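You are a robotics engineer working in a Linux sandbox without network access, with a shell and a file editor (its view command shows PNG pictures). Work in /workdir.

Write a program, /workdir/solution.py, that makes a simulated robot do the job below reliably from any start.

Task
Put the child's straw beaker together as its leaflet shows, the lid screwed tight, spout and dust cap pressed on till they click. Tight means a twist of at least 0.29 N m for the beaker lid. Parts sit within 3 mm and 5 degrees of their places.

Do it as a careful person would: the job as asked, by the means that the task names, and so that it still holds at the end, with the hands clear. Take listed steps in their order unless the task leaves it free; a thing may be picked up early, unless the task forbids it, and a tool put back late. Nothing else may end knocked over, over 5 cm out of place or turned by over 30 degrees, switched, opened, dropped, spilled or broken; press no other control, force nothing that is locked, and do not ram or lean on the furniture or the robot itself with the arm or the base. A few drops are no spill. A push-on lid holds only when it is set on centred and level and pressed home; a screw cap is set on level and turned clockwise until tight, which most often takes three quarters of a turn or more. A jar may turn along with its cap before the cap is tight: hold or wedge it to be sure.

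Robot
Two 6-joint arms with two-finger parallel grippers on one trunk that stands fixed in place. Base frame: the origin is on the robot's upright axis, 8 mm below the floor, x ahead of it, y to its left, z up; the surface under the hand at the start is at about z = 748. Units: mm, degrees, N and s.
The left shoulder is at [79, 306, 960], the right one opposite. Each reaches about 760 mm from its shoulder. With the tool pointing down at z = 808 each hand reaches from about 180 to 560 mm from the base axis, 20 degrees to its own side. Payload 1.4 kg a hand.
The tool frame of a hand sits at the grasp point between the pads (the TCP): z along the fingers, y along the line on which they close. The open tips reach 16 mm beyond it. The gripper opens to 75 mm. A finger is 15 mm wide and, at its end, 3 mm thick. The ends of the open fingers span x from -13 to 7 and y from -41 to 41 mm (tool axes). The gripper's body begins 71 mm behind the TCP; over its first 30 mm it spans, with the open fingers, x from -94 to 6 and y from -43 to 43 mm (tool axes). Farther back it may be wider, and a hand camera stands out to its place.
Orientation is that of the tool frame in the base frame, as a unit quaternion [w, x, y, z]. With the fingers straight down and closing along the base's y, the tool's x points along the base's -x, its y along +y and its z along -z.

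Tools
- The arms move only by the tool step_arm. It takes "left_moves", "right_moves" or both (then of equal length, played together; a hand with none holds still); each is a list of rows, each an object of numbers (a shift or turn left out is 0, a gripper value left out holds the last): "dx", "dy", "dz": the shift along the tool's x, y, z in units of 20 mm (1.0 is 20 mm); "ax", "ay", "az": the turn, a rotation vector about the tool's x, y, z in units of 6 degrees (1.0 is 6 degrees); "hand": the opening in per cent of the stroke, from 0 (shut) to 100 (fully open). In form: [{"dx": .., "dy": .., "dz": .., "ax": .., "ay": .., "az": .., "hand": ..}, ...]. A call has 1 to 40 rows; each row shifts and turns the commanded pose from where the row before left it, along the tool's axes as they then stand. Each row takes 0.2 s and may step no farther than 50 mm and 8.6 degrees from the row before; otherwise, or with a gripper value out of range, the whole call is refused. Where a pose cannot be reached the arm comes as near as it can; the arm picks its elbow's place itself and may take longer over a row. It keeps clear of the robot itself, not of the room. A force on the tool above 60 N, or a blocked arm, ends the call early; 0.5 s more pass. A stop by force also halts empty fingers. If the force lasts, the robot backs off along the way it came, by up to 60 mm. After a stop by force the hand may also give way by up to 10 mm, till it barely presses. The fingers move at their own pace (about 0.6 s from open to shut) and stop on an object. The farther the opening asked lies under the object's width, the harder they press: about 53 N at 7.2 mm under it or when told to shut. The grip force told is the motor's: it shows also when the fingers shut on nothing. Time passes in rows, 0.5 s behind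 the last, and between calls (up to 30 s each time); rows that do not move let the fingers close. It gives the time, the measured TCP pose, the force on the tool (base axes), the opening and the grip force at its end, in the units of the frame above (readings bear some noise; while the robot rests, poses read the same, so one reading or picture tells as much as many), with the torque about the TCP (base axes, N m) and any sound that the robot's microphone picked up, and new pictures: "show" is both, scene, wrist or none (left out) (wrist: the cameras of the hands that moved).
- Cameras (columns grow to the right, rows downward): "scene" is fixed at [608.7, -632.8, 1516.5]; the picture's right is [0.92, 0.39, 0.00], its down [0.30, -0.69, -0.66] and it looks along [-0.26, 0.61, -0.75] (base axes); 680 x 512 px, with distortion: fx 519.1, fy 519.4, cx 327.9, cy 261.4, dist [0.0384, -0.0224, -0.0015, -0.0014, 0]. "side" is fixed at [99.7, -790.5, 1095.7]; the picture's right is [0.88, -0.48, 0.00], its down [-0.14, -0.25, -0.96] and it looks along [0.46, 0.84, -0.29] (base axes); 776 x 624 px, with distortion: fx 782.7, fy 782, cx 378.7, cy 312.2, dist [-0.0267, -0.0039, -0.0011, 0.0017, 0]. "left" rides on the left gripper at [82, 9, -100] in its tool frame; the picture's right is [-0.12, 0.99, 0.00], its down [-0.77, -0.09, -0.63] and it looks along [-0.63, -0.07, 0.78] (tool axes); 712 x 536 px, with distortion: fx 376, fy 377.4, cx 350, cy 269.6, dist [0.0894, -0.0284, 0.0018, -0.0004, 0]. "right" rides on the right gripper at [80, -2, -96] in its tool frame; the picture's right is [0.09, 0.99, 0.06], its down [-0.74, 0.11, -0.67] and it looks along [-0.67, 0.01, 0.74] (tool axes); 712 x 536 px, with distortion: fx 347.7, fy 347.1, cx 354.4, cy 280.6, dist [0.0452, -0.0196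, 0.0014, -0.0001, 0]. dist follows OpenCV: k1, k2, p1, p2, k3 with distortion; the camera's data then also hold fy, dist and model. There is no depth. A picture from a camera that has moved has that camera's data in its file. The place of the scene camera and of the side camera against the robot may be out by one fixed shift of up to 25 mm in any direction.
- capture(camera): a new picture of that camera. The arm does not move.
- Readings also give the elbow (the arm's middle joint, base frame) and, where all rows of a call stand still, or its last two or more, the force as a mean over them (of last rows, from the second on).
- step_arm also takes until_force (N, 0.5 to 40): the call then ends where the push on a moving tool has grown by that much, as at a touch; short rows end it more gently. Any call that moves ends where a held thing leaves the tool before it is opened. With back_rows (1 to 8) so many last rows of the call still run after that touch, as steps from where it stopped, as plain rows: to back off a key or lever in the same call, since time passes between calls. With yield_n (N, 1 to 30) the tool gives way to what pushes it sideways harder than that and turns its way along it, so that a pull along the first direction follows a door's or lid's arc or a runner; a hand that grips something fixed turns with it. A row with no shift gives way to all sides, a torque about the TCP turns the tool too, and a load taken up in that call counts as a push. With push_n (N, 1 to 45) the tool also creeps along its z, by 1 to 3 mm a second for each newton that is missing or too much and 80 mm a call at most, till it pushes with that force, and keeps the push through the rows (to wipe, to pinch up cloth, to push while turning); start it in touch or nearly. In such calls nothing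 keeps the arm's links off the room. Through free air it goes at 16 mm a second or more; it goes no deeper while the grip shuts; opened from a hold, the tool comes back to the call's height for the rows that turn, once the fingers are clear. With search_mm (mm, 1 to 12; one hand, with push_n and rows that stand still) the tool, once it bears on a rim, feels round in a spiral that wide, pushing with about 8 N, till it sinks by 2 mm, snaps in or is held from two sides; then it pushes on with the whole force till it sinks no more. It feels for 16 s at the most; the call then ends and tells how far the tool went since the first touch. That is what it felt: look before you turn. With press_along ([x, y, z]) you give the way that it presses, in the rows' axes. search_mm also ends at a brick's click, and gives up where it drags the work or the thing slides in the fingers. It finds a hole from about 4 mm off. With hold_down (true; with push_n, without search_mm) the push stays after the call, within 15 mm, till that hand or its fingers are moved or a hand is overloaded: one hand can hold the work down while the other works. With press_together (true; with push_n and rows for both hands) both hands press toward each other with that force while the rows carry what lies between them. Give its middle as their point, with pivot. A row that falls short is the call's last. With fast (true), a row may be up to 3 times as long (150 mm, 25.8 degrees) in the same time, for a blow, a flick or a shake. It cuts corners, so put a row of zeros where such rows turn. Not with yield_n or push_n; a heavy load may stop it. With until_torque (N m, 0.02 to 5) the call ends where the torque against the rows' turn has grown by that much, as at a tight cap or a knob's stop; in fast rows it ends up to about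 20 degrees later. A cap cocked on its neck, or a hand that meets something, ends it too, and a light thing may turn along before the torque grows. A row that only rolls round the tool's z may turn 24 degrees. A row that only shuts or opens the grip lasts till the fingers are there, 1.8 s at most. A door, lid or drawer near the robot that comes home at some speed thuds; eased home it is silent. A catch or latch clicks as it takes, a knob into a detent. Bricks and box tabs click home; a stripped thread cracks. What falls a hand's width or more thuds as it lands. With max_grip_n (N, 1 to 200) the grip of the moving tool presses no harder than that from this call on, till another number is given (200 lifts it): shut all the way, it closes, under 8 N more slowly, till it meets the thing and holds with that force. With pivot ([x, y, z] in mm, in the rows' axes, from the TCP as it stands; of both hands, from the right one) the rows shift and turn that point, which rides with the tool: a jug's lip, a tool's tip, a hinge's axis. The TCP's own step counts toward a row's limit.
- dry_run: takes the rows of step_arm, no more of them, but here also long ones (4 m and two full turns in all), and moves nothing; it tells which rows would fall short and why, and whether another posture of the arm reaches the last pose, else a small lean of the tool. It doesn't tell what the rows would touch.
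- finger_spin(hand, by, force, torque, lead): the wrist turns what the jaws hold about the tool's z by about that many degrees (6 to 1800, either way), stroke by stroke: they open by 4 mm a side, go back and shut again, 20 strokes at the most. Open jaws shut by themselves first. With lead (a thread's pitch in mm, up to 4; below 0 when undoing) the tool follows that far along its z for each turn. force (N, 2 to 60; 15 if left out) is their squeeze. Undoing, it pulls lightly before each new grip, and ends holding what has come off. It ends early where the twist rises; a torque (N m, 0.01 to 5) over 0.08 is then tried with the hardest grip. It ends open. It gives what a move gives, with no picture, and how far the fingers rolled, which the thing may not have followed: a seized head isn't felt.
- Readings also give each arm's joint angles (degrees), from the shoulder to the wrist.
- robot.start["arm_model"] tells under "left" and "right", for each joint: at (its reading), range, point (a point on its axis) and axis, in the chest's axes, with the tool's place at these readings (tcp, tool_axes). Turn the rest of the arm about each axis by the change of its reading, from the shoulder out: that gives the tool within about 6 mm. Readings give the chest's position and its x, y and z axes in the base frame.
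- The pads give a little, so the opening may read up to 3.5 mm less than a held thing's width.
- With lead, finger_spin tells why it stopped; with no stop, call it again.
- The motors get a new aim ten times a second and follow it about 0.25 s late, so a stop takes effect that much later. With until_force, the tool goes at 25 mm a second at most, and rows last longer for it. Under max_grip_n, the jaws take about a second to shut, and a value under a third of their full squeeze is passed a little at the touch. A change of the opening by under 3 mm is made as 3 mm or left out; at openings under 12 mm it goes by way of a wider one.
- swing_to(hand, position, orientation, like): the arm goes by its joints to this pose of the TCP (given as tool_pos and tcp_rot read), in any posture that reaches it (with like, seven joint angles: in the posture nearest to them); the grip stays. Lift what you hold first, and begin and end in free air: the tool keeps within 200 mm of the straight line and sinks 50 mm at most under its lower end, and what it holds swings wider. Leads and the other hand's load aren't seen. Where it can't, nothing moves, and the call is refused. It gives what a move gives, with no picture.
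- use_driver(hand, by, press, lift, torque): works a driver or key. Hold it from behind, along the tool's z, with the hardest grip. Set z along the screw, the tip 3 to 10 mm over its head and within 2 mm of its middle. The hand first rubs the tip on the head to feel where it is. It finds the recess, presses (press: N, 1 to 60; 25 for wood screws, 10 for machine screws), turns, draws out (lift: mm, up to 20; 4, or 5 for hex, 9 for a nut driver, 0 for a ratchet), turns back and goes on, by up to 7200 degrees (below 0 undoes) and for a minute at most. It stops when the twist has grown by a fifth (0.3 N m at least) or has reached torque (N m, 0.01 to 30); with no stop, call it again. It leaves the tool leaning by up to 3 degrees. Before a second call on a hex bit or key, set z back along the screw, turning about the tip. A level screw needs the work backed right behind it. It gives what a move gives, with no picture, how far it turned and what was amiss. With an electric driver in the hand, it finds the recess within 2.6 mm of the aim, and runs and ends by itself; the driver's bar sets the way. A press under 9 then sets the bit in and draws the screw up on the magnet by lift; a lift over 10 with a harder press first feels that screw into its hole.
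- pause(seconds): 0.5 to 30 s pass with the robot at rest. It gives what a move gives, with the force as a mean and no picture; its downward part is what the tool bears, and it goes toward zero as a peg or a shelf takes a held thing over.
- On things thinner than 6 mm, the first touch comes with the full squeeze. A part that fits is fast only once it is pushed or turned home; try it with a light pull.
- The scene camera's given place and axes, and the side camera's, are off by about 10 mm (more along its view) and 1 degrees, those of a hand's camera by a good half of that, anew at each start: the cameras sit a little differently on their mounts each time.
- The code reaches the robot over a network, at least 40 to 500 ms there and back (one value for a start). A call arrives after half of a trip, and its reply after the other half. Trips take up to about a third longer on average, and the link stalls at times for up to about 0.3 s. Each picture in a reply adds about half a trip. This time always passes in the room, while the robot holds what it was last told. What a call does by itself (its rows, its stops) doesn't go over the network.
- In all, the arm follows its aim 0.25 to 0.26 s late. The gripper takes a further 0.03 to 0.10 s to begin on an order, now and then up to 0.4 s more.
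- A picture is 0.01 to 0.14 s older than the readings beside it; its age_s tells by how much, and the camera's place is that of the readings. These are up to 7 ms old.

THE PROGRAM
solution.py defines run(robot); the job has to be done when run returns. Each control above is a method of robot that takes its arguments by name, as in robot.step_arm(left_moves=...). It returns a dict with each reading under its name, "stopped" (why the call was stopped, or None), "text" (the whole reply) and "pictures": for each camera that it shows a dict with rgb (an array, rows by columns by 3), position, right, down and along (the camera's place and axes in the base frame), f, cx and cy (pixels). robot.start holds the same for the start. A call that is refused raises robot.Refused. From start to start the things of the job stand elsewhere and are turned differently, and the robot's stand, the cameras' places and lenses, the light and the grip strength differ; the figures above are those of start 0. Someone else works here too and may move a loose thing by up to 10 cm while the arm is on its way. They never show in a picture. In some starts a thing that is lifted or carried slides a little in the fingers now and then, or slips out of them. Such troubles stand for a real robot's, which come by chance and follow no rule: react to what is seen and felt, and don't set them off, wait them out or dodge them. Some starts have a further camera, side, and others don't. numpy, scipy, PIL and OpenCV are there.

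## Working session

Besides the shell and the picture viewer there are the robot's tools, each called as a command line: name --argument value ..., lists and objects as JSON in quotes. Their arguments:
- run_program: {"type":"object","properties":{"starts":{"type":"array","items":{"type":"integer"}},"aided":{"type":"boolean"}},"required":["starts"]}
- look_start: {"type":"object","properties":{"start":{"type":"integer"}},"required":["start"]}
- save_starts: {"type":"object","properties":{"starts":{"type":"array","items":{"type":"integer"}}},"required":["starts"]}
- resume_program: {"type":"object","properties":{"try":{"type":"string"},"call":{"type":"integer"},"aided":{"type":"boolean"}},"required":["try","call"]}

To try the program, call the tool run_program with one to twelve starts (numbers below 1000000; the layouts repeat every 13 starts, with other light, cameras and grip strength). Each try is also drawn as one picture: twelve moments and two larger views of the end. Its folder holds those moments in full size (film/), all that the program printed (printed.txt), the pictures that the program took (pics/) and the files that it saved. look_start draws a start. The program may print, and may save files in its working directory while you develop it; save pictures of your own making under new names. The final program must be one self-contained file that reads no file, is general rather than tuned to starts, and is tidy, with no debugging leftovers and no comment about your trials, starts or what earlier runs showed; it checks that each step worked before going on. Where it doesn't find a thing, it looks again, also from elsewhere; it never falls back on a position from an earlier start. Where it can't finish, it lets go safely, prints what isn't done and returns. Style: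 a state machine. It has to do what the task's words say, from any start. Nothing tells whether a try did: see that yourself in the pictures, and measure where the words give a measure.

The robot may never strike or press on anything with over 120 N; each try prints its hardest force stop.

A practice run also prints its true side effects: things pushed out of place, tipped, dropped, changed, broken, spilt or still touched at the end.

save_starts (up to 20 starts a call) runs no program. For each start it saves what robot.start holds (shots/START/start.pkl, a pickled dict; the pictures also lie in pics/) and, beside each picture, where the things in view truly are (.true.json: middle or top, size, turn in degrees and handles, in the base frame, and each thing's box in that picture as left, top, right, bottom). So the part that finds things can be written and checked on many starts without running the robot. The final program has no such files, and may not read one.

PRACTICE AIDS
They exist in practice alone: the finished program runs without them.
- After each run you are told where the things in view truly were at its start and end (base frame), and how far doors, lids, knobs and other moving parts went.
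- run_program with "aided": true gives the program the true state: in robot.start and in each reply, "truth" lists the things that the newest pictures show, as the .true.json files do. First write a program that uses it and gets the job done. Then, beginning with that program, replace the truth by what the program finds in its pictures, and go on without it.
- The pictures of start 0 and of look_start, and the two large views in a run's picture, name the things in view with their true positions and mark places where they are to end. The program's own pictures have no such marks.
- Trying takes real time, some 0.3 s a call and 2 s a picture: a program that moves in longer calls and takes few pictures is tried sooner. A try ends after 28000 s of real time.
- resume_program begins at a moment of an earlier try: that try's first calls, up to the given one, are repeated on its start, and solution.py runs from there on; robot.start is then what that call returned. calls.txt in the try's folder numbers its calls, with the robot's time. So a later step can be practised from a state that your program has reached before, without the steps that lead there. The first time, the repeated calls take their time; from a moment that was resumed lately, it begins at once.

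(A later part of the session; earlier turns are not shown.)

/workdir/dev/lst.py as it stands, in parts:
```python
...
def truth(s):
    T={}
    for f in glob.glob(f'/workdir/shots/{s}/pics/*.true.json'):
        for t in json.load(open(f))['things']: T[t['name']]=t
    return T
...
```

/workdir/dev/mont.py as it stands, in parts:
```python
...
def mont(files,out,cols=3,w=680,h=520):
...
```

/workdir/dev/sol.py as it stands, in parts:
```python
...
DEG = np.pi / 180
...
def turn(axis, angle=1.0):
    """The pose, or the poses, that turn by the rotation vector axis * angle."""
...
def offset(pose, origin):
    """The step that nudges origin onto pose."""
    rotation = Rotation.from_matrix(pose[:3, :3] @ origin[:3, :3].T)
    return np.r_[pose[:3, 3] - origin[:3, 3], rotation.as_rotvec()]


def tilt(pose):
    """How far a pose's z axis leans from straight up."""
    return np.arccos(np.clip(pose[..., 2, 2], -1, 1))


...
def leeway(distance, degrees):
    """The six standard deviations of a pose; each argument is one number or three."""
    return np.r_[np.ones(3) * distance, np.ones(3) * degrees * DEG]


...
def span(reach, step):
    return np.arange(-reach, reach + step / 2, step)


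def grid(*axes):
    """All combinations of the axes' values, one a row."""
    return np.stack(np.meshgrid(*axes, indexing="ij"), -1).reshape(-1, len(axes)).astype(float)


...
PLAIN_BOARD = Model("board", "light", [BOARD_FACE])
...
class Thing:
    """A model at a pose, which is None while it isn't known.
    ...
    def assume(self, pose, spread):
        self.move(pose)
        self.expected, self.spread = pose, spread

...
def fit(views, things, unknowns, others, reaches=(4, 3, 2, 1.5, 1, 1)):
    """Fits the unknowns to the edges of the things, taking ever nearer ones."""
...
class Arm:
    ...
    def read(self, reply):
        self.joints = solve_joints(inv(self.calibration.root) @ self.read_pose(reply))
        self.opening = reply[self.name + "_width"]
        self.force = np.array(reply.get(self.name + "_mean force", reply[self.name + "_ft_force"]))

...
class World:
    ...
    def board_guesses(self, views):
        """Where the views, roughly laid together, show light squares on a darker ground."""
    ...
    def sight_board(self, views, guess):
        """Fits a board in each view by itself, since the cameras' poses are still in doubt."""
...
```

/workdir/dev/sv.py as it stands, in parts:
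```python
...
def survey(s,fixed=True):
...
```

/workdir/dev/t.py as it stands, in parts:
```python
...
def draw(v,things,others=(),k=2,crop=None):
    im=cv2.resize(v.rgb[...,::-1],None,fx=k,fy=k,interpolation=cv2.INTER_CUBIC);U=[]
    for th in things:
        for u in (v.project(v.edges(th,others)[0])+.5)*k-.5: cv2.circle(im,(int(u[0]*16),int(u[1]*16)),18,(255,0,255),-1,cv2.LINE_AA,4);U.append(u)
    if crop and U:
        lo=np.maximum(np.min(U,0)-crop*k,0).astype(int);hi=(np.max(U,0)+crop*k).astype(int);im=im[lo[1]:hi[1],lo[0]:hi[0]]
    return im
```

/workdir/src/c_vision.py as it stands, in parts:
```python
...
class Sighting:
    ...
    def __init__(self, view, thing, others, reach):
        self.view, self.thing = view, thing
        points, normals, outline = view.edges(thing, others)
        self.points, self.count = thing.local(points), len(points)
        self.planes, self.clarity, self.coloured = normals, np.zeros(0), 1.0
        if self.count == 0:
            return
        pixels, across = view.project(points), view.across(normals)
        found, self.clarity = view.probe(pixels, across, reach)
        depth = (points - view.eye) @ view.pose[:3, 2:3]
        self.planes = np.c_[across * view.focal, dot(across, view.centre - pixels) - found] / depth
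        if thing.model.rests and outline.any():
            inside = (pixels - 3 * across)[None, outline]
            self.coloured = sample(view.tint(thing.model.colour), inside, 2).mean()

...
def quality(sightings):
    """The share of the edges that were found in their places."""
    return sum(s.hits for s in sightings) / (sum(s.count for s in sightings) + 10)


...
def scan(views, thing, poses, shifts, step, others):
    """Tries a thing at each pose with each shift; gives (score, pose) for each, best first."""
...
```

```bash
cd /workdir && cat src/d_arm.py src/e_world.py; cat dev/sv.py dev/t.py dev/build.py
```

```text
# ------------------------------------------------------------------------------------------------
# Arms
# ------------------------------------------------------------------------------------------------

STROKE = 75.0


class Arm:
    """One arm: its readings, the aim that its motors have, and the calls that move it.

    Each joint trails its aim by its friction, so the aim is led on by as much.
    """

    FRICTION = DEG * np.array([.3, .7, .75, .55, .45, .45])

    def __init__(self, robot, name):
        self.robot, self.name, self.side = robot, name, SIDES[name]
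        tool = self.read_pose(robot.start)
        bracket = inv(tool) @ camera_pose(robot.start["pictures"][name])
        self.calibration = Calibration(self.side, bracket)
        self.read(robot.start)
        self.aim = self.joints
        self.sense = np.zeros(6)

    def read_pose(self, reply):
        rotation = Rotation.from_quat(np.roll(reply[self.name + "_tcp_rot"], -1))
        return shift(reply[self.name + "_tool_pos"]) @ turn(rotation.as_rotvec())

    def read(self, reply):
        self.joints = solve_joints(inv(self.calibration.root) @ self.read_pose(reply))
        self.opening = reply[self.name + "_width"]
        self.force = np.array(reply.get(self.name + "_mean force", reply[self.name + "_ft_force"]))

    @property
    def tool(self):
        return self.calibration.tool(self.joints, self.sense)

    def hand(self):
        return Thing(hand_model(round(self.opening)), pose=self.tool)

    def send(self, aims, **options):
        poses = chain(np.vstack([self.aim, aims]))[:, 6]
        steps = [offset(step, np.eye(4)) / np.repeat([20, 6 * DEG], 3)
                 for step in inv(poses[:-1]) @ poses[1:]]
        rows = [dict(zip(("dx", "dy", "dz", "ax", "ay", "az"), step.round(5).tolist())) for step in steps]
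        for first in range(0, len(rows), 40):
            reply = self.robot.step_arm(**{self.name + "_moves": rows[first:first + 40]}, **options)
        self.aim = aims[-1]
        self.read(reply)
        return reply

    def follow(self, path, **options):
        lead, aims = self.aim - self.joints, []
        for joints, step in zip(path, np.diff(np.vstack([self.joints, path]), axis=0)):
            lead = np.clip(lead + 15 * step, np.minimum(lead, -self.FRICTION), np.maximum(lead, self.FRICTION))
            self.sense = np.clip(self.sense + step / (0.15 * DEG), -1, 1)
            aims.append(joints + lead)
        return self.send(aims, **options)

    def go(self, joints, **options):
        count = int(np.abs(joints - self.joints).sum() / (5 * DEG)) + 1
        return self.follow(np.linspace(self.joints, joints, count + 1)[1:], **options)

# ------------------------------------------------------------------------------------------------
# The world: where things are
# ------------------------------------------------------------------------------------------------

MAP_STEP = 8
MAP_X, MAP_Y = np.arange(180, 860, MAP_STEP), np.arange(-720, 720, MAP_STEP)
FOUND = 0.5  # the least quality of a fit that counts


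def mosaic(views, images, heights, others):
    """The mean of an image of each view, seen from above at these heights."""
    points = grid(MAP_X, MAP_Y, heights)
    total, count = 0.0, 0.5
    for view, image in zip(views, images):
        shown = view.shows(points, others).reshape(-1, len(heights))
        total += shown * sample(image, view.project(points).reshape(-1, len(heights), 2), 2)
        count += shown
    return (total / count).mean(1).reshape(len(MAP_X), -1)


def summits(scores, apart, count):
    """The indices of a map's highest peaks, and their places."""
    rows, columns = np.nonzero((scores == ndimage.maximum_filter(scores, apart)) & (scores > 0.01))
    best = np.argsort(-scores[rows, columns])[:count]
    return [((i, j), np.array([MAP_X[i], MAP_Y[j], 0.0])) for i, j in zip(rows[best], columns[best])]


class World:
    """What the cameras have shown of the things on the table."""

    def __init__(self, robot, arms):
        self.robot, self.arms = robot, arms
        self.table = Table(height=745.0)
        self.parts = [Thing(model, self.table) for model in LEAFLET_ORDER]
        self.body = self.parts[0]
        self.boards = []
        self.leaflet = Thing(LEAFLET)
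        self.whites = {name: np.ones(3) for name in robot.start["pictures"]}

    @property
    def things(self):
        return [t for t in self.boards + [self.leaflet] + self.parts if t.pose is not None]

    def view(self, name):
        picture = self.robot.capture(camera=name)["pictures"][name]
        arms = sorted(self.arms, key=lambda arm: arm.name != name)
        hands = [arm.hand() for arm in arms]
        if arms[0].name != name:
            return View(picture, self.whites[name], hands)
        posture = arms[0].joints, arms[0].sense
        return View(picture, self.whites[name], hands, arms[0].calibration, posture)

    def fixed_views(self):
        return [self.view(name) for name in self.whites if name not in SIDES]

    def find_bracket(self, arm):
        """Finds how a camera sits on its hand, from the outline of the open fingers."""
        view = View(self.robot.capture(camera=arm.name)["pictures"][arm.name], np.ones(3))
        view.pose = arm.calibration.bracket
        fingers = Thing(Model("fingers", "dark", [FingerOutline(arm.opening)]))
        depths = shift(span(36, 3)[:, None] * view.pose[:3, 2])
        shifts = grid(span(21, 1), span(21, 1.5)) @ view.pose[:3, :2].T
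        ranked = scan([view], fingers, depths, shifts, 2, [])
        merit = best_fit([view], fingers, [pose for _, pose in ranked[:4]], leeway(5, 0.5), [])
        if merit > FOUND:
            arm.calibration.bracket = inv(fingers.pose) @ view.pose
        return merit

    def board_guesses(self, views):
        """Where the views, roughly laid together, show light squares on a darker ground."""
        light = mosaic(views, [view.tint("light") for view in views], [self.table.height], [])
        ticks = span(24 * MAP_STEP, MAP_STEP)
        headings, scores = turn(Z, np.arange(0, 90, 5) * DEG), []
        for heading in headings:
            out = np.abs(grid(ticks, ticks) @ heading[:2, :2]).max(1) - BOARD_HALF
            inside, border = out < 0, (out > 5) & (out < 45)
            kernel = inside / inside.sum() - border / border.sum()
            scores.append(cv2.filter2D(light, -1, kernel.reshape(len(ticks), -1)))
        return [shift(spot + Z * self.table.height) @ headings[np.argmax(scores, 0)[index]]
                for index, spot in summits(np.max(scores, 0), 35, 4)]

    def sight_board(self, views, guess):
        """Fits a board in each view by itself, since the cameras' poses are still in doubt."""
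        board, sightings = Thing(PLAIN_BOARD, self.table), []
        poses = guess @ turn(Z, span(12, 4) * DEG)
        shifts = grid(span(72, 8), span(72, 8), span(45, 15))
        for view in views:
            ranked = scan([view], board, poses, shifts, 12, [])
            if ranked[0][0] > 0.1:
                board.assume(ranked[0][1], leeway(15, 4))
                sighting, = fit([view], [board], [board], [], (10, 8, 5, 3, 2, 1, 1))
                if sighting.count > 70 and quality([sighting]) > 0.55 and tilt(board.pose) < 0.25:
                    sightings.append(sighting)
        board.assume(guess, leeway(50, (0.01, 0.01, 20)))
        return board, sightings

    def calibrate(self, views):
        """Finds the two boards and, by them, the table and the errors of the arms."""
        found = [self.sight_board(views, guess) for guess in self.board_guesses(views)]
        found = sorted(found, key=lambda pair: -len(pair[1]))[:2]
        if len(found) < 2 or len(found[1][1]) < 3:
            return False
        self.boards = [board for board, _ in found]
        unknowns = views + self.boards + [self.table] + [arm.calibration for arm in self.arms]
        for reach in np.geomspace(150, 2, 14):
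            adjust(found[0][1] + found[1][1], unknowns, reach)
        fit(views, self.boards, unknowns, [], (8, 5, 3, 2, 1))
        for board in self.boards:
            self.name_board(board, views)
        self.balance(views)
        return True

    @staticmethod
    def name_board(board, views):
        """Tells by its fixtures which board it is and which way round it lies."""
        trials = []
        for model, heading in itertools.product((STRAW_BOARD, DRYING_BOARD), range(4)):
            trial = Thing(model, board.table, board.pose @ turn(Z, heading * 90 * DEG))
            sightings = [Sighting(view, trial, [], 1.5) for view in views]
            trials.append((sum(s.hits - 0.4 * s.count for s in sightings), trial))
        best = max(trials, key=lambda trial: trial[0])[1]
        board.model = best.model
        board.assume(best.pose, board.spread)

    def balance(self, views):
        """Takes each camera's white from the boards."""
        patch = grid(span(110, 10), span(110, 10), [BOARD_TOP])
        points = np.vstack([place(board.pose, patch) for board in self.boards])
        for white in self.whites.values():
            colours = [sample(view.rgb, view.project(points)[None])[0, view.shows(points)]
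                       for view in views if view.white is white]
            colours = np.vstack(colours + [np.ones(3)]) + 1.0
            bright = colours[colours.sum(1) >= np.median(colours.sum(1))]
            white[:] = np.median(bright / bright[:, 1:2], axis=0)

    def find_leaflet(self, views):
        poses = shift([780, 0, self.table.height]) @ turn(Z, (span(40, 5) - 90) * DEG)
        shifts = grid(span(220, 14), span(490, 14), [0])
        ranked = scan(views[::2], self.leaflet, poses, shifts, 20, [])
        poses = [pose for _, pose in ranked[:3]]
        ranked = scan(views, self.leaflet, poses, grid(span(12, 3), span(12, 3), [0]), 8, [])
        return best_fit(views, self.leaflet, [ranked[0][1]], leeway(10, (1, 1, 5)), [])

    def evidence(self, view, colour):
        """Where a view may show a thing of this colour. White things show as light ridges."""
        if colour == "white":
            light = np.log((view.coarse(2) / view.white).min(2) + 30).astype(np.float32)
            ridges = cv2.morphologyEx(light, cv2.MORPH_TOPHAT, np.ones((9, 9)))
            image = view.tint(colour) * ramp(ridges, 0.1, 0.14)
        else:
            image = view.tint(colour).copy()
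        printed = view.project(self.leaflet.edges(view.eye)[0]).clip(-9999, 9999) / 2
        cv2.fillConvexPoly(image, cv2.convexHull(printed.astype(np.int32)), 0)
        return cv2.GaussianBlur(image, (0, 0), 2)

    def resting_poses(self, thing, lean):
        """A thing's poses at one lean with all headings, its middle over the origin."""
        headings = np.arange(0, 360, 15)
        if lean % 180 == 0:
            headings = headings[:12] if thing.model is RING else headings[:1]
        pose = turn(X, lean * DEG) @ shift(-thing.model.ball[0] * thing.scale)
        foot = place(pose, thing.cloud)[:, 2].min()
        return shift(Z * (self.table.height - foot)) @ turn(Z, headings * DEG) @ pose

    def ground(self, points):
        """The height of the table, or of a board, under each point."""
        on_board = np.any([np.abs(board.local(points)[..., :2]).max(-1) < BOARD_HALF
                           for board in self.boards], 0)
        return self.table.height + on_board * BOARD_TOP * self.table.scale

    def altitude(self, thing):
        points = place(thing.pose, thing.cloud)
        return (points[:, 2] - self.ground(points)).min()

    def find(self, thing, views):
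        """Searches the whole table for a loose thing. Its pose is None if it isn't found."""
        others = [other for other in self.things if other not in [thing] + thing.load]
        images = [self.evidence(view, thing.model.colour) for view in views]
        shifts = grid(span(20, 4), span(20, 4), (0, 8, 16))
        results = [(0.35, thing.pose)]
        for lean in thing.model.rests:
            poses = self.resting_poses(thing, lean)
            extent = np.ptp(place(poses[0], thing.cloud), axis=0)
            heights = self.table.height + 8 + extent[2] * np.array([0.4, 0.65, 0.9])
            votes = ndimage.gaussian_filter(mosaic(views, images, heights, others),
                                            extent[:2].max() / 4 / MAP_STEP)
            share = 0.2 if thing.model.colour == "white" else 0.5
            for index, spot in summits(votes, 5, 6):
                if votes[index] < share * votes.max():
                    break
                nearest = self.best_views(views, spot + Z * heights[1], others)
                ranked = scan(nearest[:4], thing, shift(spot) @ poses, shifts, 4, others)
                starts = [pose for score, pose in ranked[:2] if score > 0.1]
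                if starts:
                    merit = best_fit(nearest, thing, starts, leeway(5, 12), others)
                    merit *= -4 < self.altitude(thing) < 12
                    results.append((merit, thing.pose))
                    TRACE(thing.model.name, lean, spot, round(votes[index], 2), round(ranked[0][0], 2), round(merit, 2))
        merit, pose = max(results, key=lambda result: result[0])
        thing.assume(pose, leeway(2, 3))
        return merit

    @staticmethod
    def best_views(views, point, others):
        """The views that show most of what is round a point, best first."""
        points = point + grid((-25, 0, 25), (-25, 0, 25), (-15, 15))
        merits = [view.shows(points, others).mean() ** 2 * view.focal[0] / norm(point - view.eye)
                  for view in views]
        return [views[i] for i in np.argsort(merits)[::-1][:7]]


def TRACE(*a): pass
from t import *
def survey(s,fixed=True):
    st,L,fx,F=pickle.load(open(f'/workdir/runs/005_start{s}/survey.pkl','rb'))
    class R:
        start=st;cur=st
        def capture(camera): return R.cur
    arms={n:Arm(R,n) for n in SIDES};w=World(R,list(arms.values()));V=[];q=[]
    for a in w.arms: b=a.calibration.bracket;q.append(w.find_bracket(a));a.db=offset(a.calibration.bracket,b)/leeway(1,1)
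    for n,r,sense,aim in L:
        R.cur=r
        for a in w.arms: a.read(r)
        arms[n].sense=sense;V.append(w.view(n))
    for c,r in fx.items():
        R.cur=r
        if fixed: V.append(w.view(c))
    w.robot=None;w.bq=np.array(q)
    for a in w.arms: a.robot=None
    return w,V
def err(th,T):
    t=T.get([k for k,m in NAMES.items() if m is th.model][0],dict(centre=np.zeros(3),tilt=0));return np.r_[th.middle-t['centre'],tilt(th.pose)/DEG-t['tilt']].round(1)
if __name__=='__main__':
  if os.environ.get('TR'): sol.TRACE=print
  for s in sys.argv[1:]:
    t0=time.time();w,V=survey(s);T=truth(s);ok=w.calibrate(V);t1=time.time()
    print('start',s,w.bq,ok,'scale',round(w.table.scale,3),round(T.get('straw board',T.get('drying board'))['size'][0]/260,3),'z',round(w.table.height,1),T['straw beaker body']['foot_top_z'][0],[err(b,T)[:2] for b in w.boards])
    print('  views',np.array([quality([Sighting(v,b,[],1) for b in w.boards]) for v in V]))
    if not ok: continue
    print('  leaflet',round(w.find_leaflet(V),2),w.leaflet.pose[:3,3],T.get('beaker leaflet',{}).get('centre'));t2=time.time()
    for i in (0,4,3,6,1,7,2,5):
        p=w.parts[i];m=w.find(p,V);print('  ',p.model.name.split()[0],round(m,2),(err(p,T)-err(w.body,T)*(i>0)) if m>.35 else '',end='')
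    print('  t',np.diff([t0,t1,t2,time.time()]).round())
    for v in V: v.maps={}
    pickle.dump((w,V),open(f'/workdir/dev/w{s}.pk','wb'))
import os;os.environ['OMP_NUM_THREADS']=os.environ['OPENBLAS_NUM_THREADS']='1'
import sys,pickle,time,glob
os.system('python3 /workdir/dev/build.py');sys.path.insert(0,'/workdir/dev')
from sol import *
import sol
from mont import mont
from lst import truth
np.set_printoptions(precision=2,suppress=True,linewidth=170)
NAMES={'straw beaker body':BODY,'handle ring':RING,'fruit strainer':STRAINER,'sealing ring':SEAL,'straw':STRAW,'beaker lid':LID,'spout':SPOUT,'dust cap':CAP,'straw board':STRAW_BOARD,'drying board':DRYING_BOARD,'beaker leaflet':LEAFLET}
def draw(v,things,others=(),k=2,crop=None):
    im=cv2.resize(v.rgb[...,::-1],None,fx=k,fy=k,interpolation=cv2.INTER_CUBIC);U=[]
    for th in things:
        for u in (v.project(v.edges(th,others)[0])+.5)*k-.5: cv2.circle(im,(int(u[0]*16),int(u[1]*16)),18,(255,0,255),-1,cv2.LINE_AA,4);U.append(u)
    if crop and U:
        lo=np.maximum(np.min(U,0)-crop*k,0).astype(int);hi=(np.max(U,0)+crop*k).astype(int);im=im[lo[1]:hi[1],lo[0]:hi[0]]
    return im
import glob,sys
s=''.join(open(f).read() for f in sorted(glob.glob('/workdir/src/*.py')))
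open('/workdir/dev/sol.py','w').write(s)
if len(sys.argv)>1:
    open('/workdir/solution.py','w').write(s+''.join(open(f).read() for f in sys.argv[1:] if f!='final'))
```

```bash
cd /workdir && sed -i 's/view.probe(pixels, across, reach)$/view.probe(pixels, across, reach, thing.model.colour, outline)/' src/c_vision.py && python3 dev/build.py && (python3 dev/sv.py 0 3 5 > /tmp/a.txt 2>&1 & sleep 2; python3 dev/sv.py 7 12 6 > /tmp/b.txt 2>&1; wait; cat /tmp/a.txt /tmp/b.txt)
```

```text
start 0 [0.84 0.86] True scale 0.976 0.973 z 750.3 748.0 [array([ 2.3, -3.6]), array([-1.6, -3.4])]
  views [0.66 0.57 0.76 0.69 0.68 0.64 0.69 0.71 0.84 0.76 0.71 0.73 0.82 0.82 0.84 0.8  0.76 0.75]
  leaflet 0.59 [ 752.58 -220.5   753.23] None
   beaker 0.83 [-0.3 -3.6  2.6  0.2]   lid 0.76 [-1.1 -0.4 -0.9  0.1]   sealing 0.81 [ 2.5  0.5 -0.3  1. ]   spout 0.86 [-1.1  1.  -0.2  0.1]   handle 0.76 [ 3.6 -1.6 -0.2 -0.4]   dust 0.61 [-1.1  1.6  0.4 -0.1]   fruit 0.76 [3.3 0.8 0.  0.2]   straw 0.75 [-2.4 -0.2  0.2 -0.2]  t [16.  4. 36.]
start 3 [0.87 0.82] True scale 0.956 0.958 z 733.5 735.0 [array([-18.1,  -6.4]), array([325.4, 323.7])]
  views [0.62 0.69 0.64 0.55 0.56 0.6  0.61 0.61 0.11 0.19 0.32 0.17 0.21 0.17 0.28 0.24 0.53 0.59]
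  leaflet 0.56 [ 782.08 -101.08  734.23] None
   beaker 0.35    lid 0.35 Traceback (most recent call last):
  File "/workdir/dev/sv.py", line 30, in <module>
    p=w.parts[i];m=w.find(p,V);print('  ',p.model.name.split()[0],round(m,2),(err(p,T)-err(w.body,T)*(i>0)) if m>.35 else '',end='')
                                                                                       ~~~^^^^^^^^^^
  File "/workdir/dev/sv.py", line 20, in err
    t=T.get([k for k,m in NAMES.items() if m is th.model][0],dict(centre=np.zeros(3),tilt=0));return np.r_[th.middle-t['centre'],tilt(th.pose)/DEG-t['tilt']].round(1)
                                                                                                           ^^^^^^^^^
  File "/workdir/dev/sol.py", line 603, in middle
    return self.pose[:3, 3] + self.pose[:3, :3] @ self.model.ball[0] * self.scale
           ~~~~~~~~~^^^^^^^
TypeError: 'NoneType' object is not subscriptable
start 7 [0.84 0.82] True scale 0.982 0.977 z 744.2 743.0 [array([2.8, 0.9]), array([3. , 2.1])]
  views [0.65 0.7  0.79 0.84 0.75 0.63 0.66 0.66 0.81 0.82 0.76 0.75 0.79 0.84 0.8  0.8  0.66 0.61]
  leaflet 0.7 [784.85 102.09 743.9 ] None
   beaker 0.84 [2.7 1.7 2.  0.2]   lid 0.81 [ 0.5 -0.4 -1.   0. ]   sealing 0.8 [ 0.6  0.5 -0.2  0.2]   spout 0.85 [ 0.  -0.1 -0.7  0.5]   handle 0.65 [ 0.7 -0.1 -0.6 -0.1]   dust 0.66 [-0.3 -0.6 -1.   0. ]   fruit 0.68 [-0.2  0.6 -0.2  0.8]   straw 0.76 [-1.  -0.6  0.3  0. ]  t [14.  3. 34.]
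start 12 [0.84 0.77] True scale 0.963 0.958 z 736.7 735.0 [array([-7.1,  5.4]), array([-4.9,  2.9])]
  views [0.55 0.51 0.71 0.7  0.64 0.48 0.65 0.67 0.83 0.74 0.7  0.71 0.79 0.85 0.82 0.83 0.71 0.8 ]
  leaflet 0.71 [802.96 -71.99 734.05] None
   beaker 0.83 [-6.2  4.   2.6  0.2]   lid 0.79 [ 0.6 -1.8  0.2  0.4]   sealing 0.84 [-1.6 -0.3  0.4  0.4]   spout 0.85 [ 1.1 -1.7 -0.5  0.8]   handle 0.74 [-1.   1.4 -0.2 -0.3]   dust 0.6 [ 1.7 -1.8  0.1  1. ]   fruit 0.73 [-2.4  0.8  0.1  0.6]   straw 0.7 [ 1.4 -0.7  0.5 -0.1]  t [16.  3. 29.]
start 6 [0.8  0.83] True scale 0.999 0.992 z 737.1 736.0 [array([-2.4,  2.3]), array([-2. ,  0.8])]
  views [0.53 0.65 0.7  0.75 0.76 0.51 0.63 0.65 0.83 0.72 0.64 0.69 0.75 0.84 0.86 0.81 0.75 0.72]
  leaflet 0.67 [ 742.18 -170.37  737.39] None
   beaker 0.81 [-2.3  1.6  2.7  0.2]   lid 0.77 [-0.3 -1.2 -0.5  0.5]   sealing 0.82 [-0.3  0.5  0.3  0.7]   spout 0.79 [ 0.6 -1.8 -0.5  0.3]   handle 0.75 [-0.9  0.9  0.  -0.8]   dust 0.57 [-0.8 -0.9 -0.8  0.1]   fruit 0.73 [-0.3  0.9 -0.1  0.4]   straw 0.69 [-0.2 -1.3 -0.4  0. ]  t [10.  2. 28.]
```

View /workdir/start0/pics/000_scene.png

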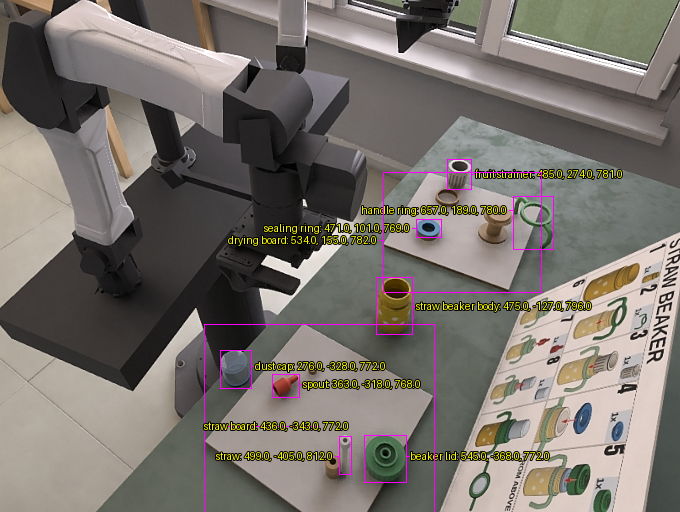

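```bash
cd /workdir && cat > dev/x.py <<'E'
from sv import *
s=sys.argv[1]
w,V=survey(s);T=truth(s)
print(T['straw board'],T['drying board'])
G=w.board_guesses(V)
ims=[]
for g in G:
    b,S=w.sight_board(V,g)
    print(g[:3,3],np.arctan2(g[1,0],g[0,0])/DEG,[(V.index(x.view),x.count) for x in S])
mont([v.rgb[...,::-1] for v in V[8:]],'/workdir/v/a.png',4,400)
E
cat dev/mont.py; python3 dev/x.py 3
```

```text
import cv2,sys,numpy as np
def mont(files,out,cols=3,w=680,h=520):
    ims=[]
    for f in files:
        im=cv2.imread(f) if isinstance(f,str) else f
        if im is None: continue
        s=min(w/im.shape[1],h/im.shape[0])
        im=cv2.resize(im,None,fx=s,fy=s,interpolation=cv2.INTER_AREA if s<1 else cv2.INTER_CUBIC)
        c=np.zeros((h,w,3),np.uint8); c[:min(h,im.shape[0]),:min(w,im.shape[1])]=im[:h,:w]
        if isinstance(f,str): cv2.putText(c,f[-40:],(4,14),0,0.45,(0,255,255),1)
        ims.append(c)
    while len(ims)%cols: ims.append(np.zeros((h,w,3),np.uint8))
    cv2.imwrite(out,np.vstack([np.hstack(ims[i:i+cols]) for i in range(0,len(ims),cols)]))
if __name__=='__main__':
    mont(sys.argv[5:],sys.argv[1],int(sys.argv[2]),int(sys.argv[3]),int(sys.argv[4]))
{'name': 'straw board', 'centre': [481.0, -335.0, 758.0], 'size': [249.0, 249.0, 46.0], 'yaw': -77.0, 'tilt': 0, 'foot_top_z': [735.0, 781.0]} {'name': 'drying board', 'centre': [503.0, 185.0, 767.0], 'size': [249.0, 249.0, 65.0], 'yaw': -104.0, 'tilt': 0, 'foot_top_z': [735.0, 800.0], 'box': [74, 216, 297, 358]}
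[ 484. -328.  745.] 85.0 [(2, 115), (9, 118)]
[500. 192. 745.] 75.0 [(0, 124), (1, 110), (4, 114), (5, 117), (6, 149), (10, 114), (16, 119), (17, 176)]
[852.  16. 745.] 80.0 [(2, 79), (6, 118), (7, 135), (14, 114)]
[ 188. -136.  745.] 85.0 [(2, 98)]
```

View /workdir/v/a.png

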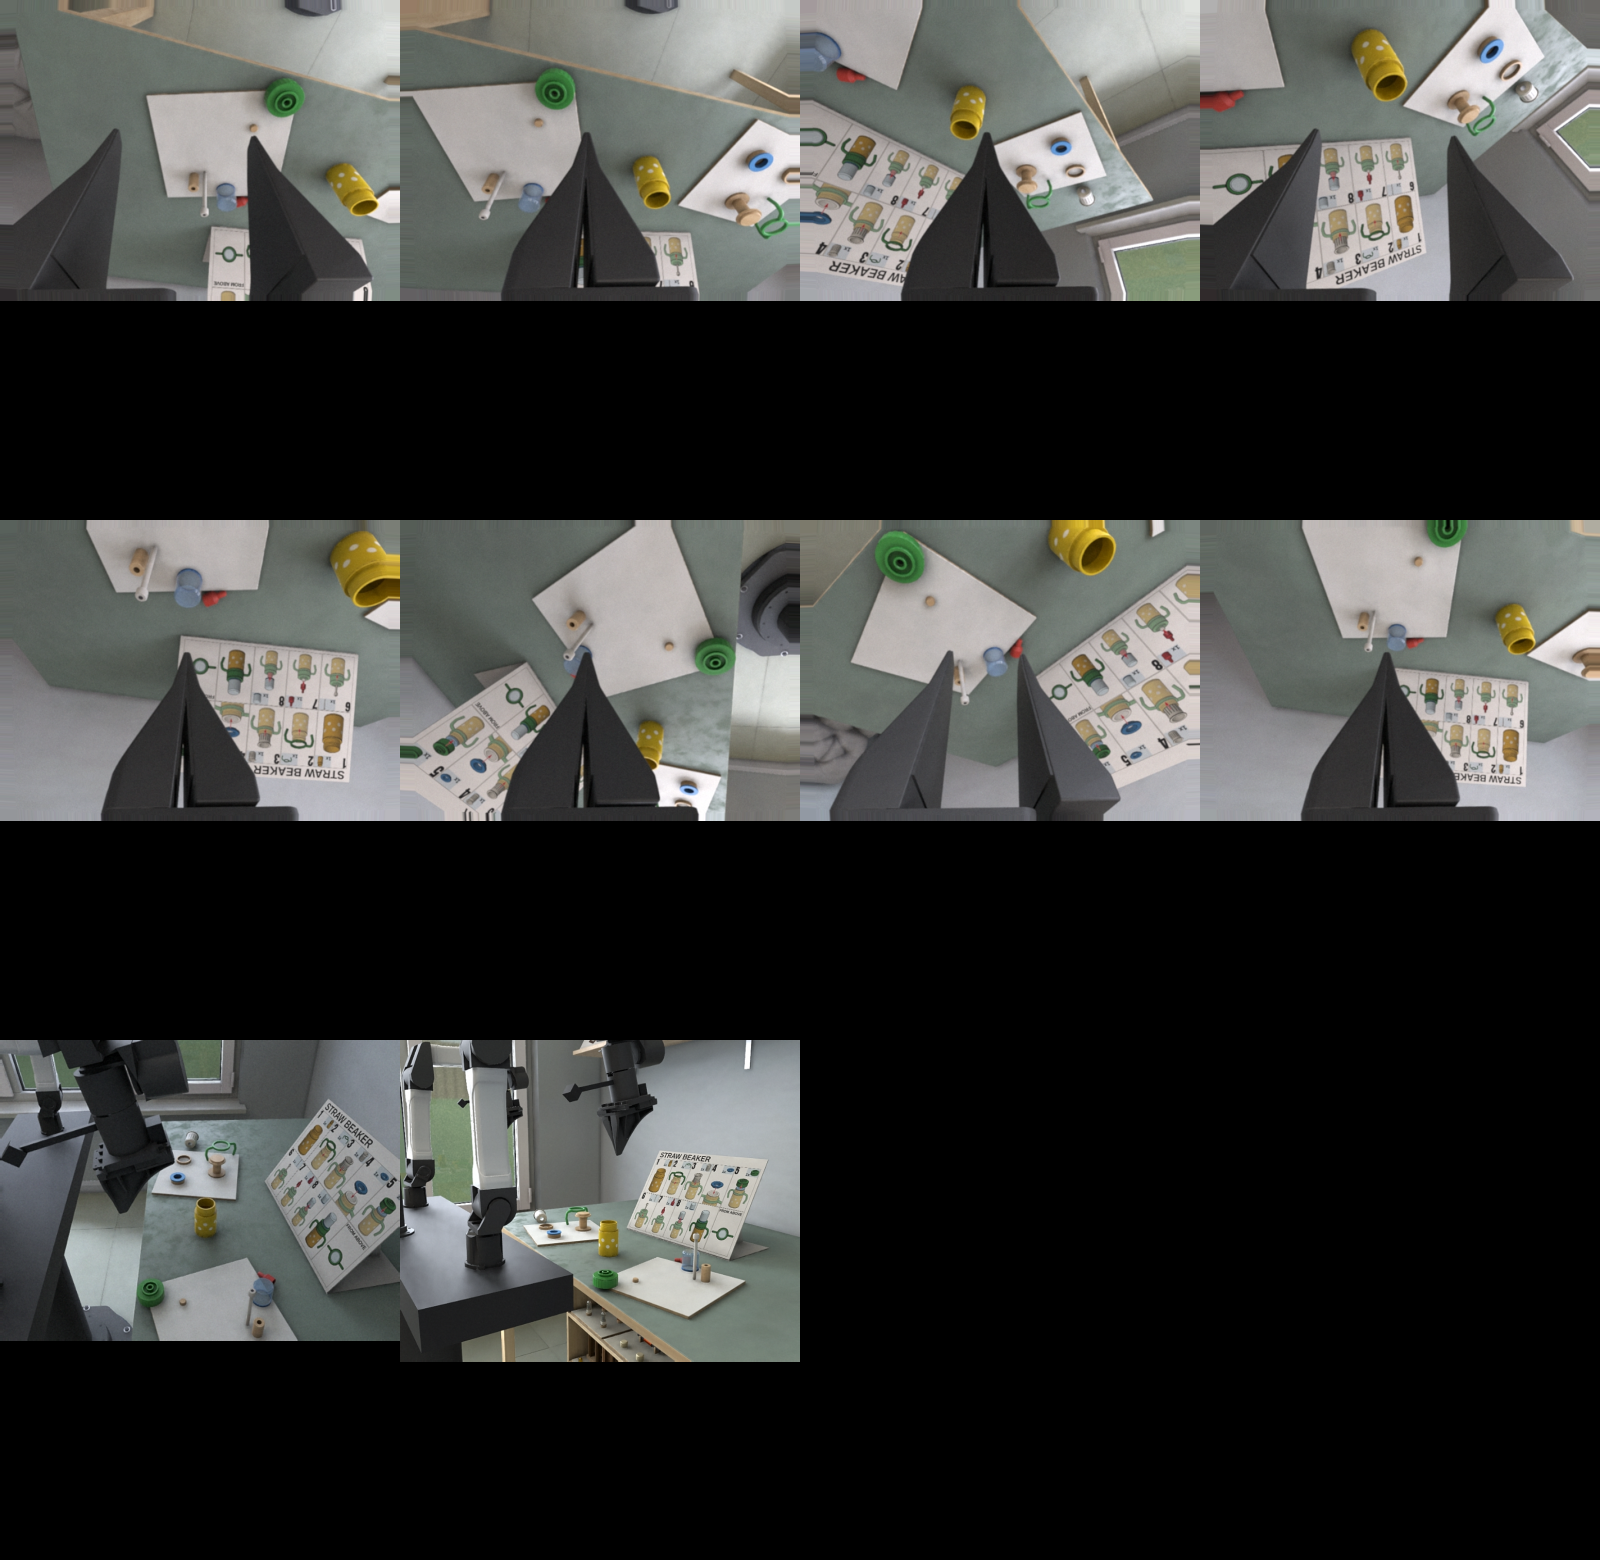

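```bash
cd /workdir && python3 - <<'E'
p='src/e_world.py';s=open(p).read()
s=s.replace("poses = guess @ turn(Z, span(12, 4) * DEG)","poses = guess @ turn(Z, span(40, 5) * DEG)")
s=s.replace("found = sorted(found, key=lambda pair: -len(pair[1]))[:2]","found = sorted(found, key=lambda pair: sum(0.5 * s.count - s.hits for s in pair[1]))[:2]")
open(p,'w').write(s)
E
cat > dev/x.py <<'E'
from sv import *
for s in sys.argv[1:]:
  w,V=survey(s);T=truth(s)
  G=w.board_guesses(V)
  for g in G:
    b,S=w.sight_board(V,g)
    print(s,g[:2,3],round(np.arctan2(g[1,0],g[0,0])/DEG),len(S),round(sum(x.hits-.5*x.count for x in S)))
E
(python3 dev/x.py 3 5 0 2 4 6 > /tmp/a.txt 2>&1 & sleep 2; python3 dev/x.py 7 8 9 11 12 14 > /tmp/b.txt 2>&1; wait; cat /tmp/a.txt /tmp/b.txt | paste - - - -)
```

```text
3 [ 484. -328.] 85 5 -285	3 [500. 192.] 75 9 -449	3 [852.  16.] 80 4 -211	3 [ 188. -136.] 85 1 -48
5 [ 548. -288.] 10 9 -413	5 [500. 224.] 10 14 -747	5 [828.  64.] 85 6 -330	5 [ 852. -160.] 45 1 -54
0 [ 452. -336.] 80 10 -532	0 [524. 184.] 5 11 -657	0 [ 844. -120.] 85 1 -65	0 [ 804. -304.] 80 2 -105
2 [ 524. -352.] 10 9 -515	2 [556. 136.] 10 11 -598	2 [228. 712.] 5 0 0	2 [ 180. -448.] 5 3 -120
4 [ 468. -376.] 70 4 -188	4 [604. 136.] 75 8 -373	4 [852. -96.] 45 3 -153	4 [412. 712.] 85 0 0
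6 [ 444. -336.] 85 10 -555	6 [484. 184.] 75 12 -679	6 [788. -88.] 85 3 -162	6 [ 756. -272.] 80 3 -128
7 [ 484. -128.] 5 13 -670	7 [420. 344.] 85 8 -500	7 [ 180. -144.] 0 4 -150	7 [780. 232.] 15 3 -114
8 [ 556. -176.] 25 11 -612	8 [420. 304.] 5 6 -396	8 [772. 272.] 5 2 -91	8 [180. -16.] 5 1 -33
9 [428. -24.] 15 10 -476	9 [348. 448.] 5 8 -266	9 [708. 328.] 5 2 -116	9 [ 340. -592.] 85 0 0
11 [ 484. -352.] 85 7 -354	11 [516. 136.] 85 13 -768	11 [820. -64.] 85 2 -84	11 [ 180. -136.] 85 2 -79
12 [ 484. -328.] 70 9 -556	12 [532. 152.] 80 10 -552	12 [844.  24.] 85 4 -220	12 [ 196. -152.] 80 1 -35
14 [ 476. -192.] 10 13 -764	14 [436. 304.] 0 10 -542	14 [780. 120.] 5 3 -206	14 [ 180. -312.] 0 2 -82
```

```bash
cd /workdir && cat > dev/x.py <<'E'
from sv import *
ims=[]
for s in sys.argv[1:]:
  w,V=survey(s);T=truth(s)
  guess=w.board_guesses(V)[0]
  board=Thing(PLAIN_BOARD, w.table)
  poses = guess @ turn(Z, span(40, 5) * DEG)
  shifts = grid(span(72, 8), span(72, 8), span(45, 15))
  for view in V[8:16]:
    ranked = scan([view], board, poses, shifts, 12, [])
    board.assume(ranked[0][1], leeway(15, 4))
    a=draw(view,[board],k=1)
    sighting, = fit([view], [board], [board], [], (10, 8, 5, 3, 2, 1, 1))
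    print(round(ranked[0][0],2),offset(ranked[0][1],guess)/leeway(1,1),sighting.count,round(quality([sighting]),2),round(tilt(board.pose),2))
    b=draw(view,[board],k=1);m=(b==(255,0,255)).all(2);a[m]=(0,0,255)
    ims.append(a)
mont(ims,'/workdir/v/a.png',4,400,300)
E
python3 dev/x.py 3 4
```

```text
0.44 [  8.   0. -45.   0.   0.  10.] 150 0.54 0.17
0.41 [-24. -24. -45.   0.   0.  15.] 118 0.6 0.2
0.32 [-40. -32. -45.   0.   0.  15.] 45 0.72 0.06
0.37 [-32.  -8. -45.   0.   0.  15.] 29 0.7 0.07
0.36 [-16.   8. -45.   0.   0.  10.] 77 0.52 0.09
0.48 [  0.   8. -30.   0.   0.  10.] 141 0.57 0.16
0.39 [-24. -16. -45.   0.   0.  15.] 159 0.36 0.24
0.38 [-16.   0. -45.   0.   0.  15.] 116 0.36 0.17
0.33 [ 16.   8. -45.   0.   0.   0.] 126 0.51 0.13
0.46 [ 24.   8. -30.   0.   0.   0.] 110 0.75 0.11
0.39 [ 32.   0. -30.   0.   0.   0.] 85 0.79 0.08
0.53 [ 32.  -8. -30.   0.   0.   0.] 62 0.78 0.09
0.46 [ 16.  -8. -30.   0.   0.   0.] 102 0.66 0.17
0.38 [  8.   0. -30.   0.   0.   0.] 158 0.49 0.16
0.49 [ 16.  -8. -30.   0.   0.   0.] 142 0.5 0.12
0.47 [ 16.   0. -30.   0.   0.   0.] 161 0.59 0.09
```

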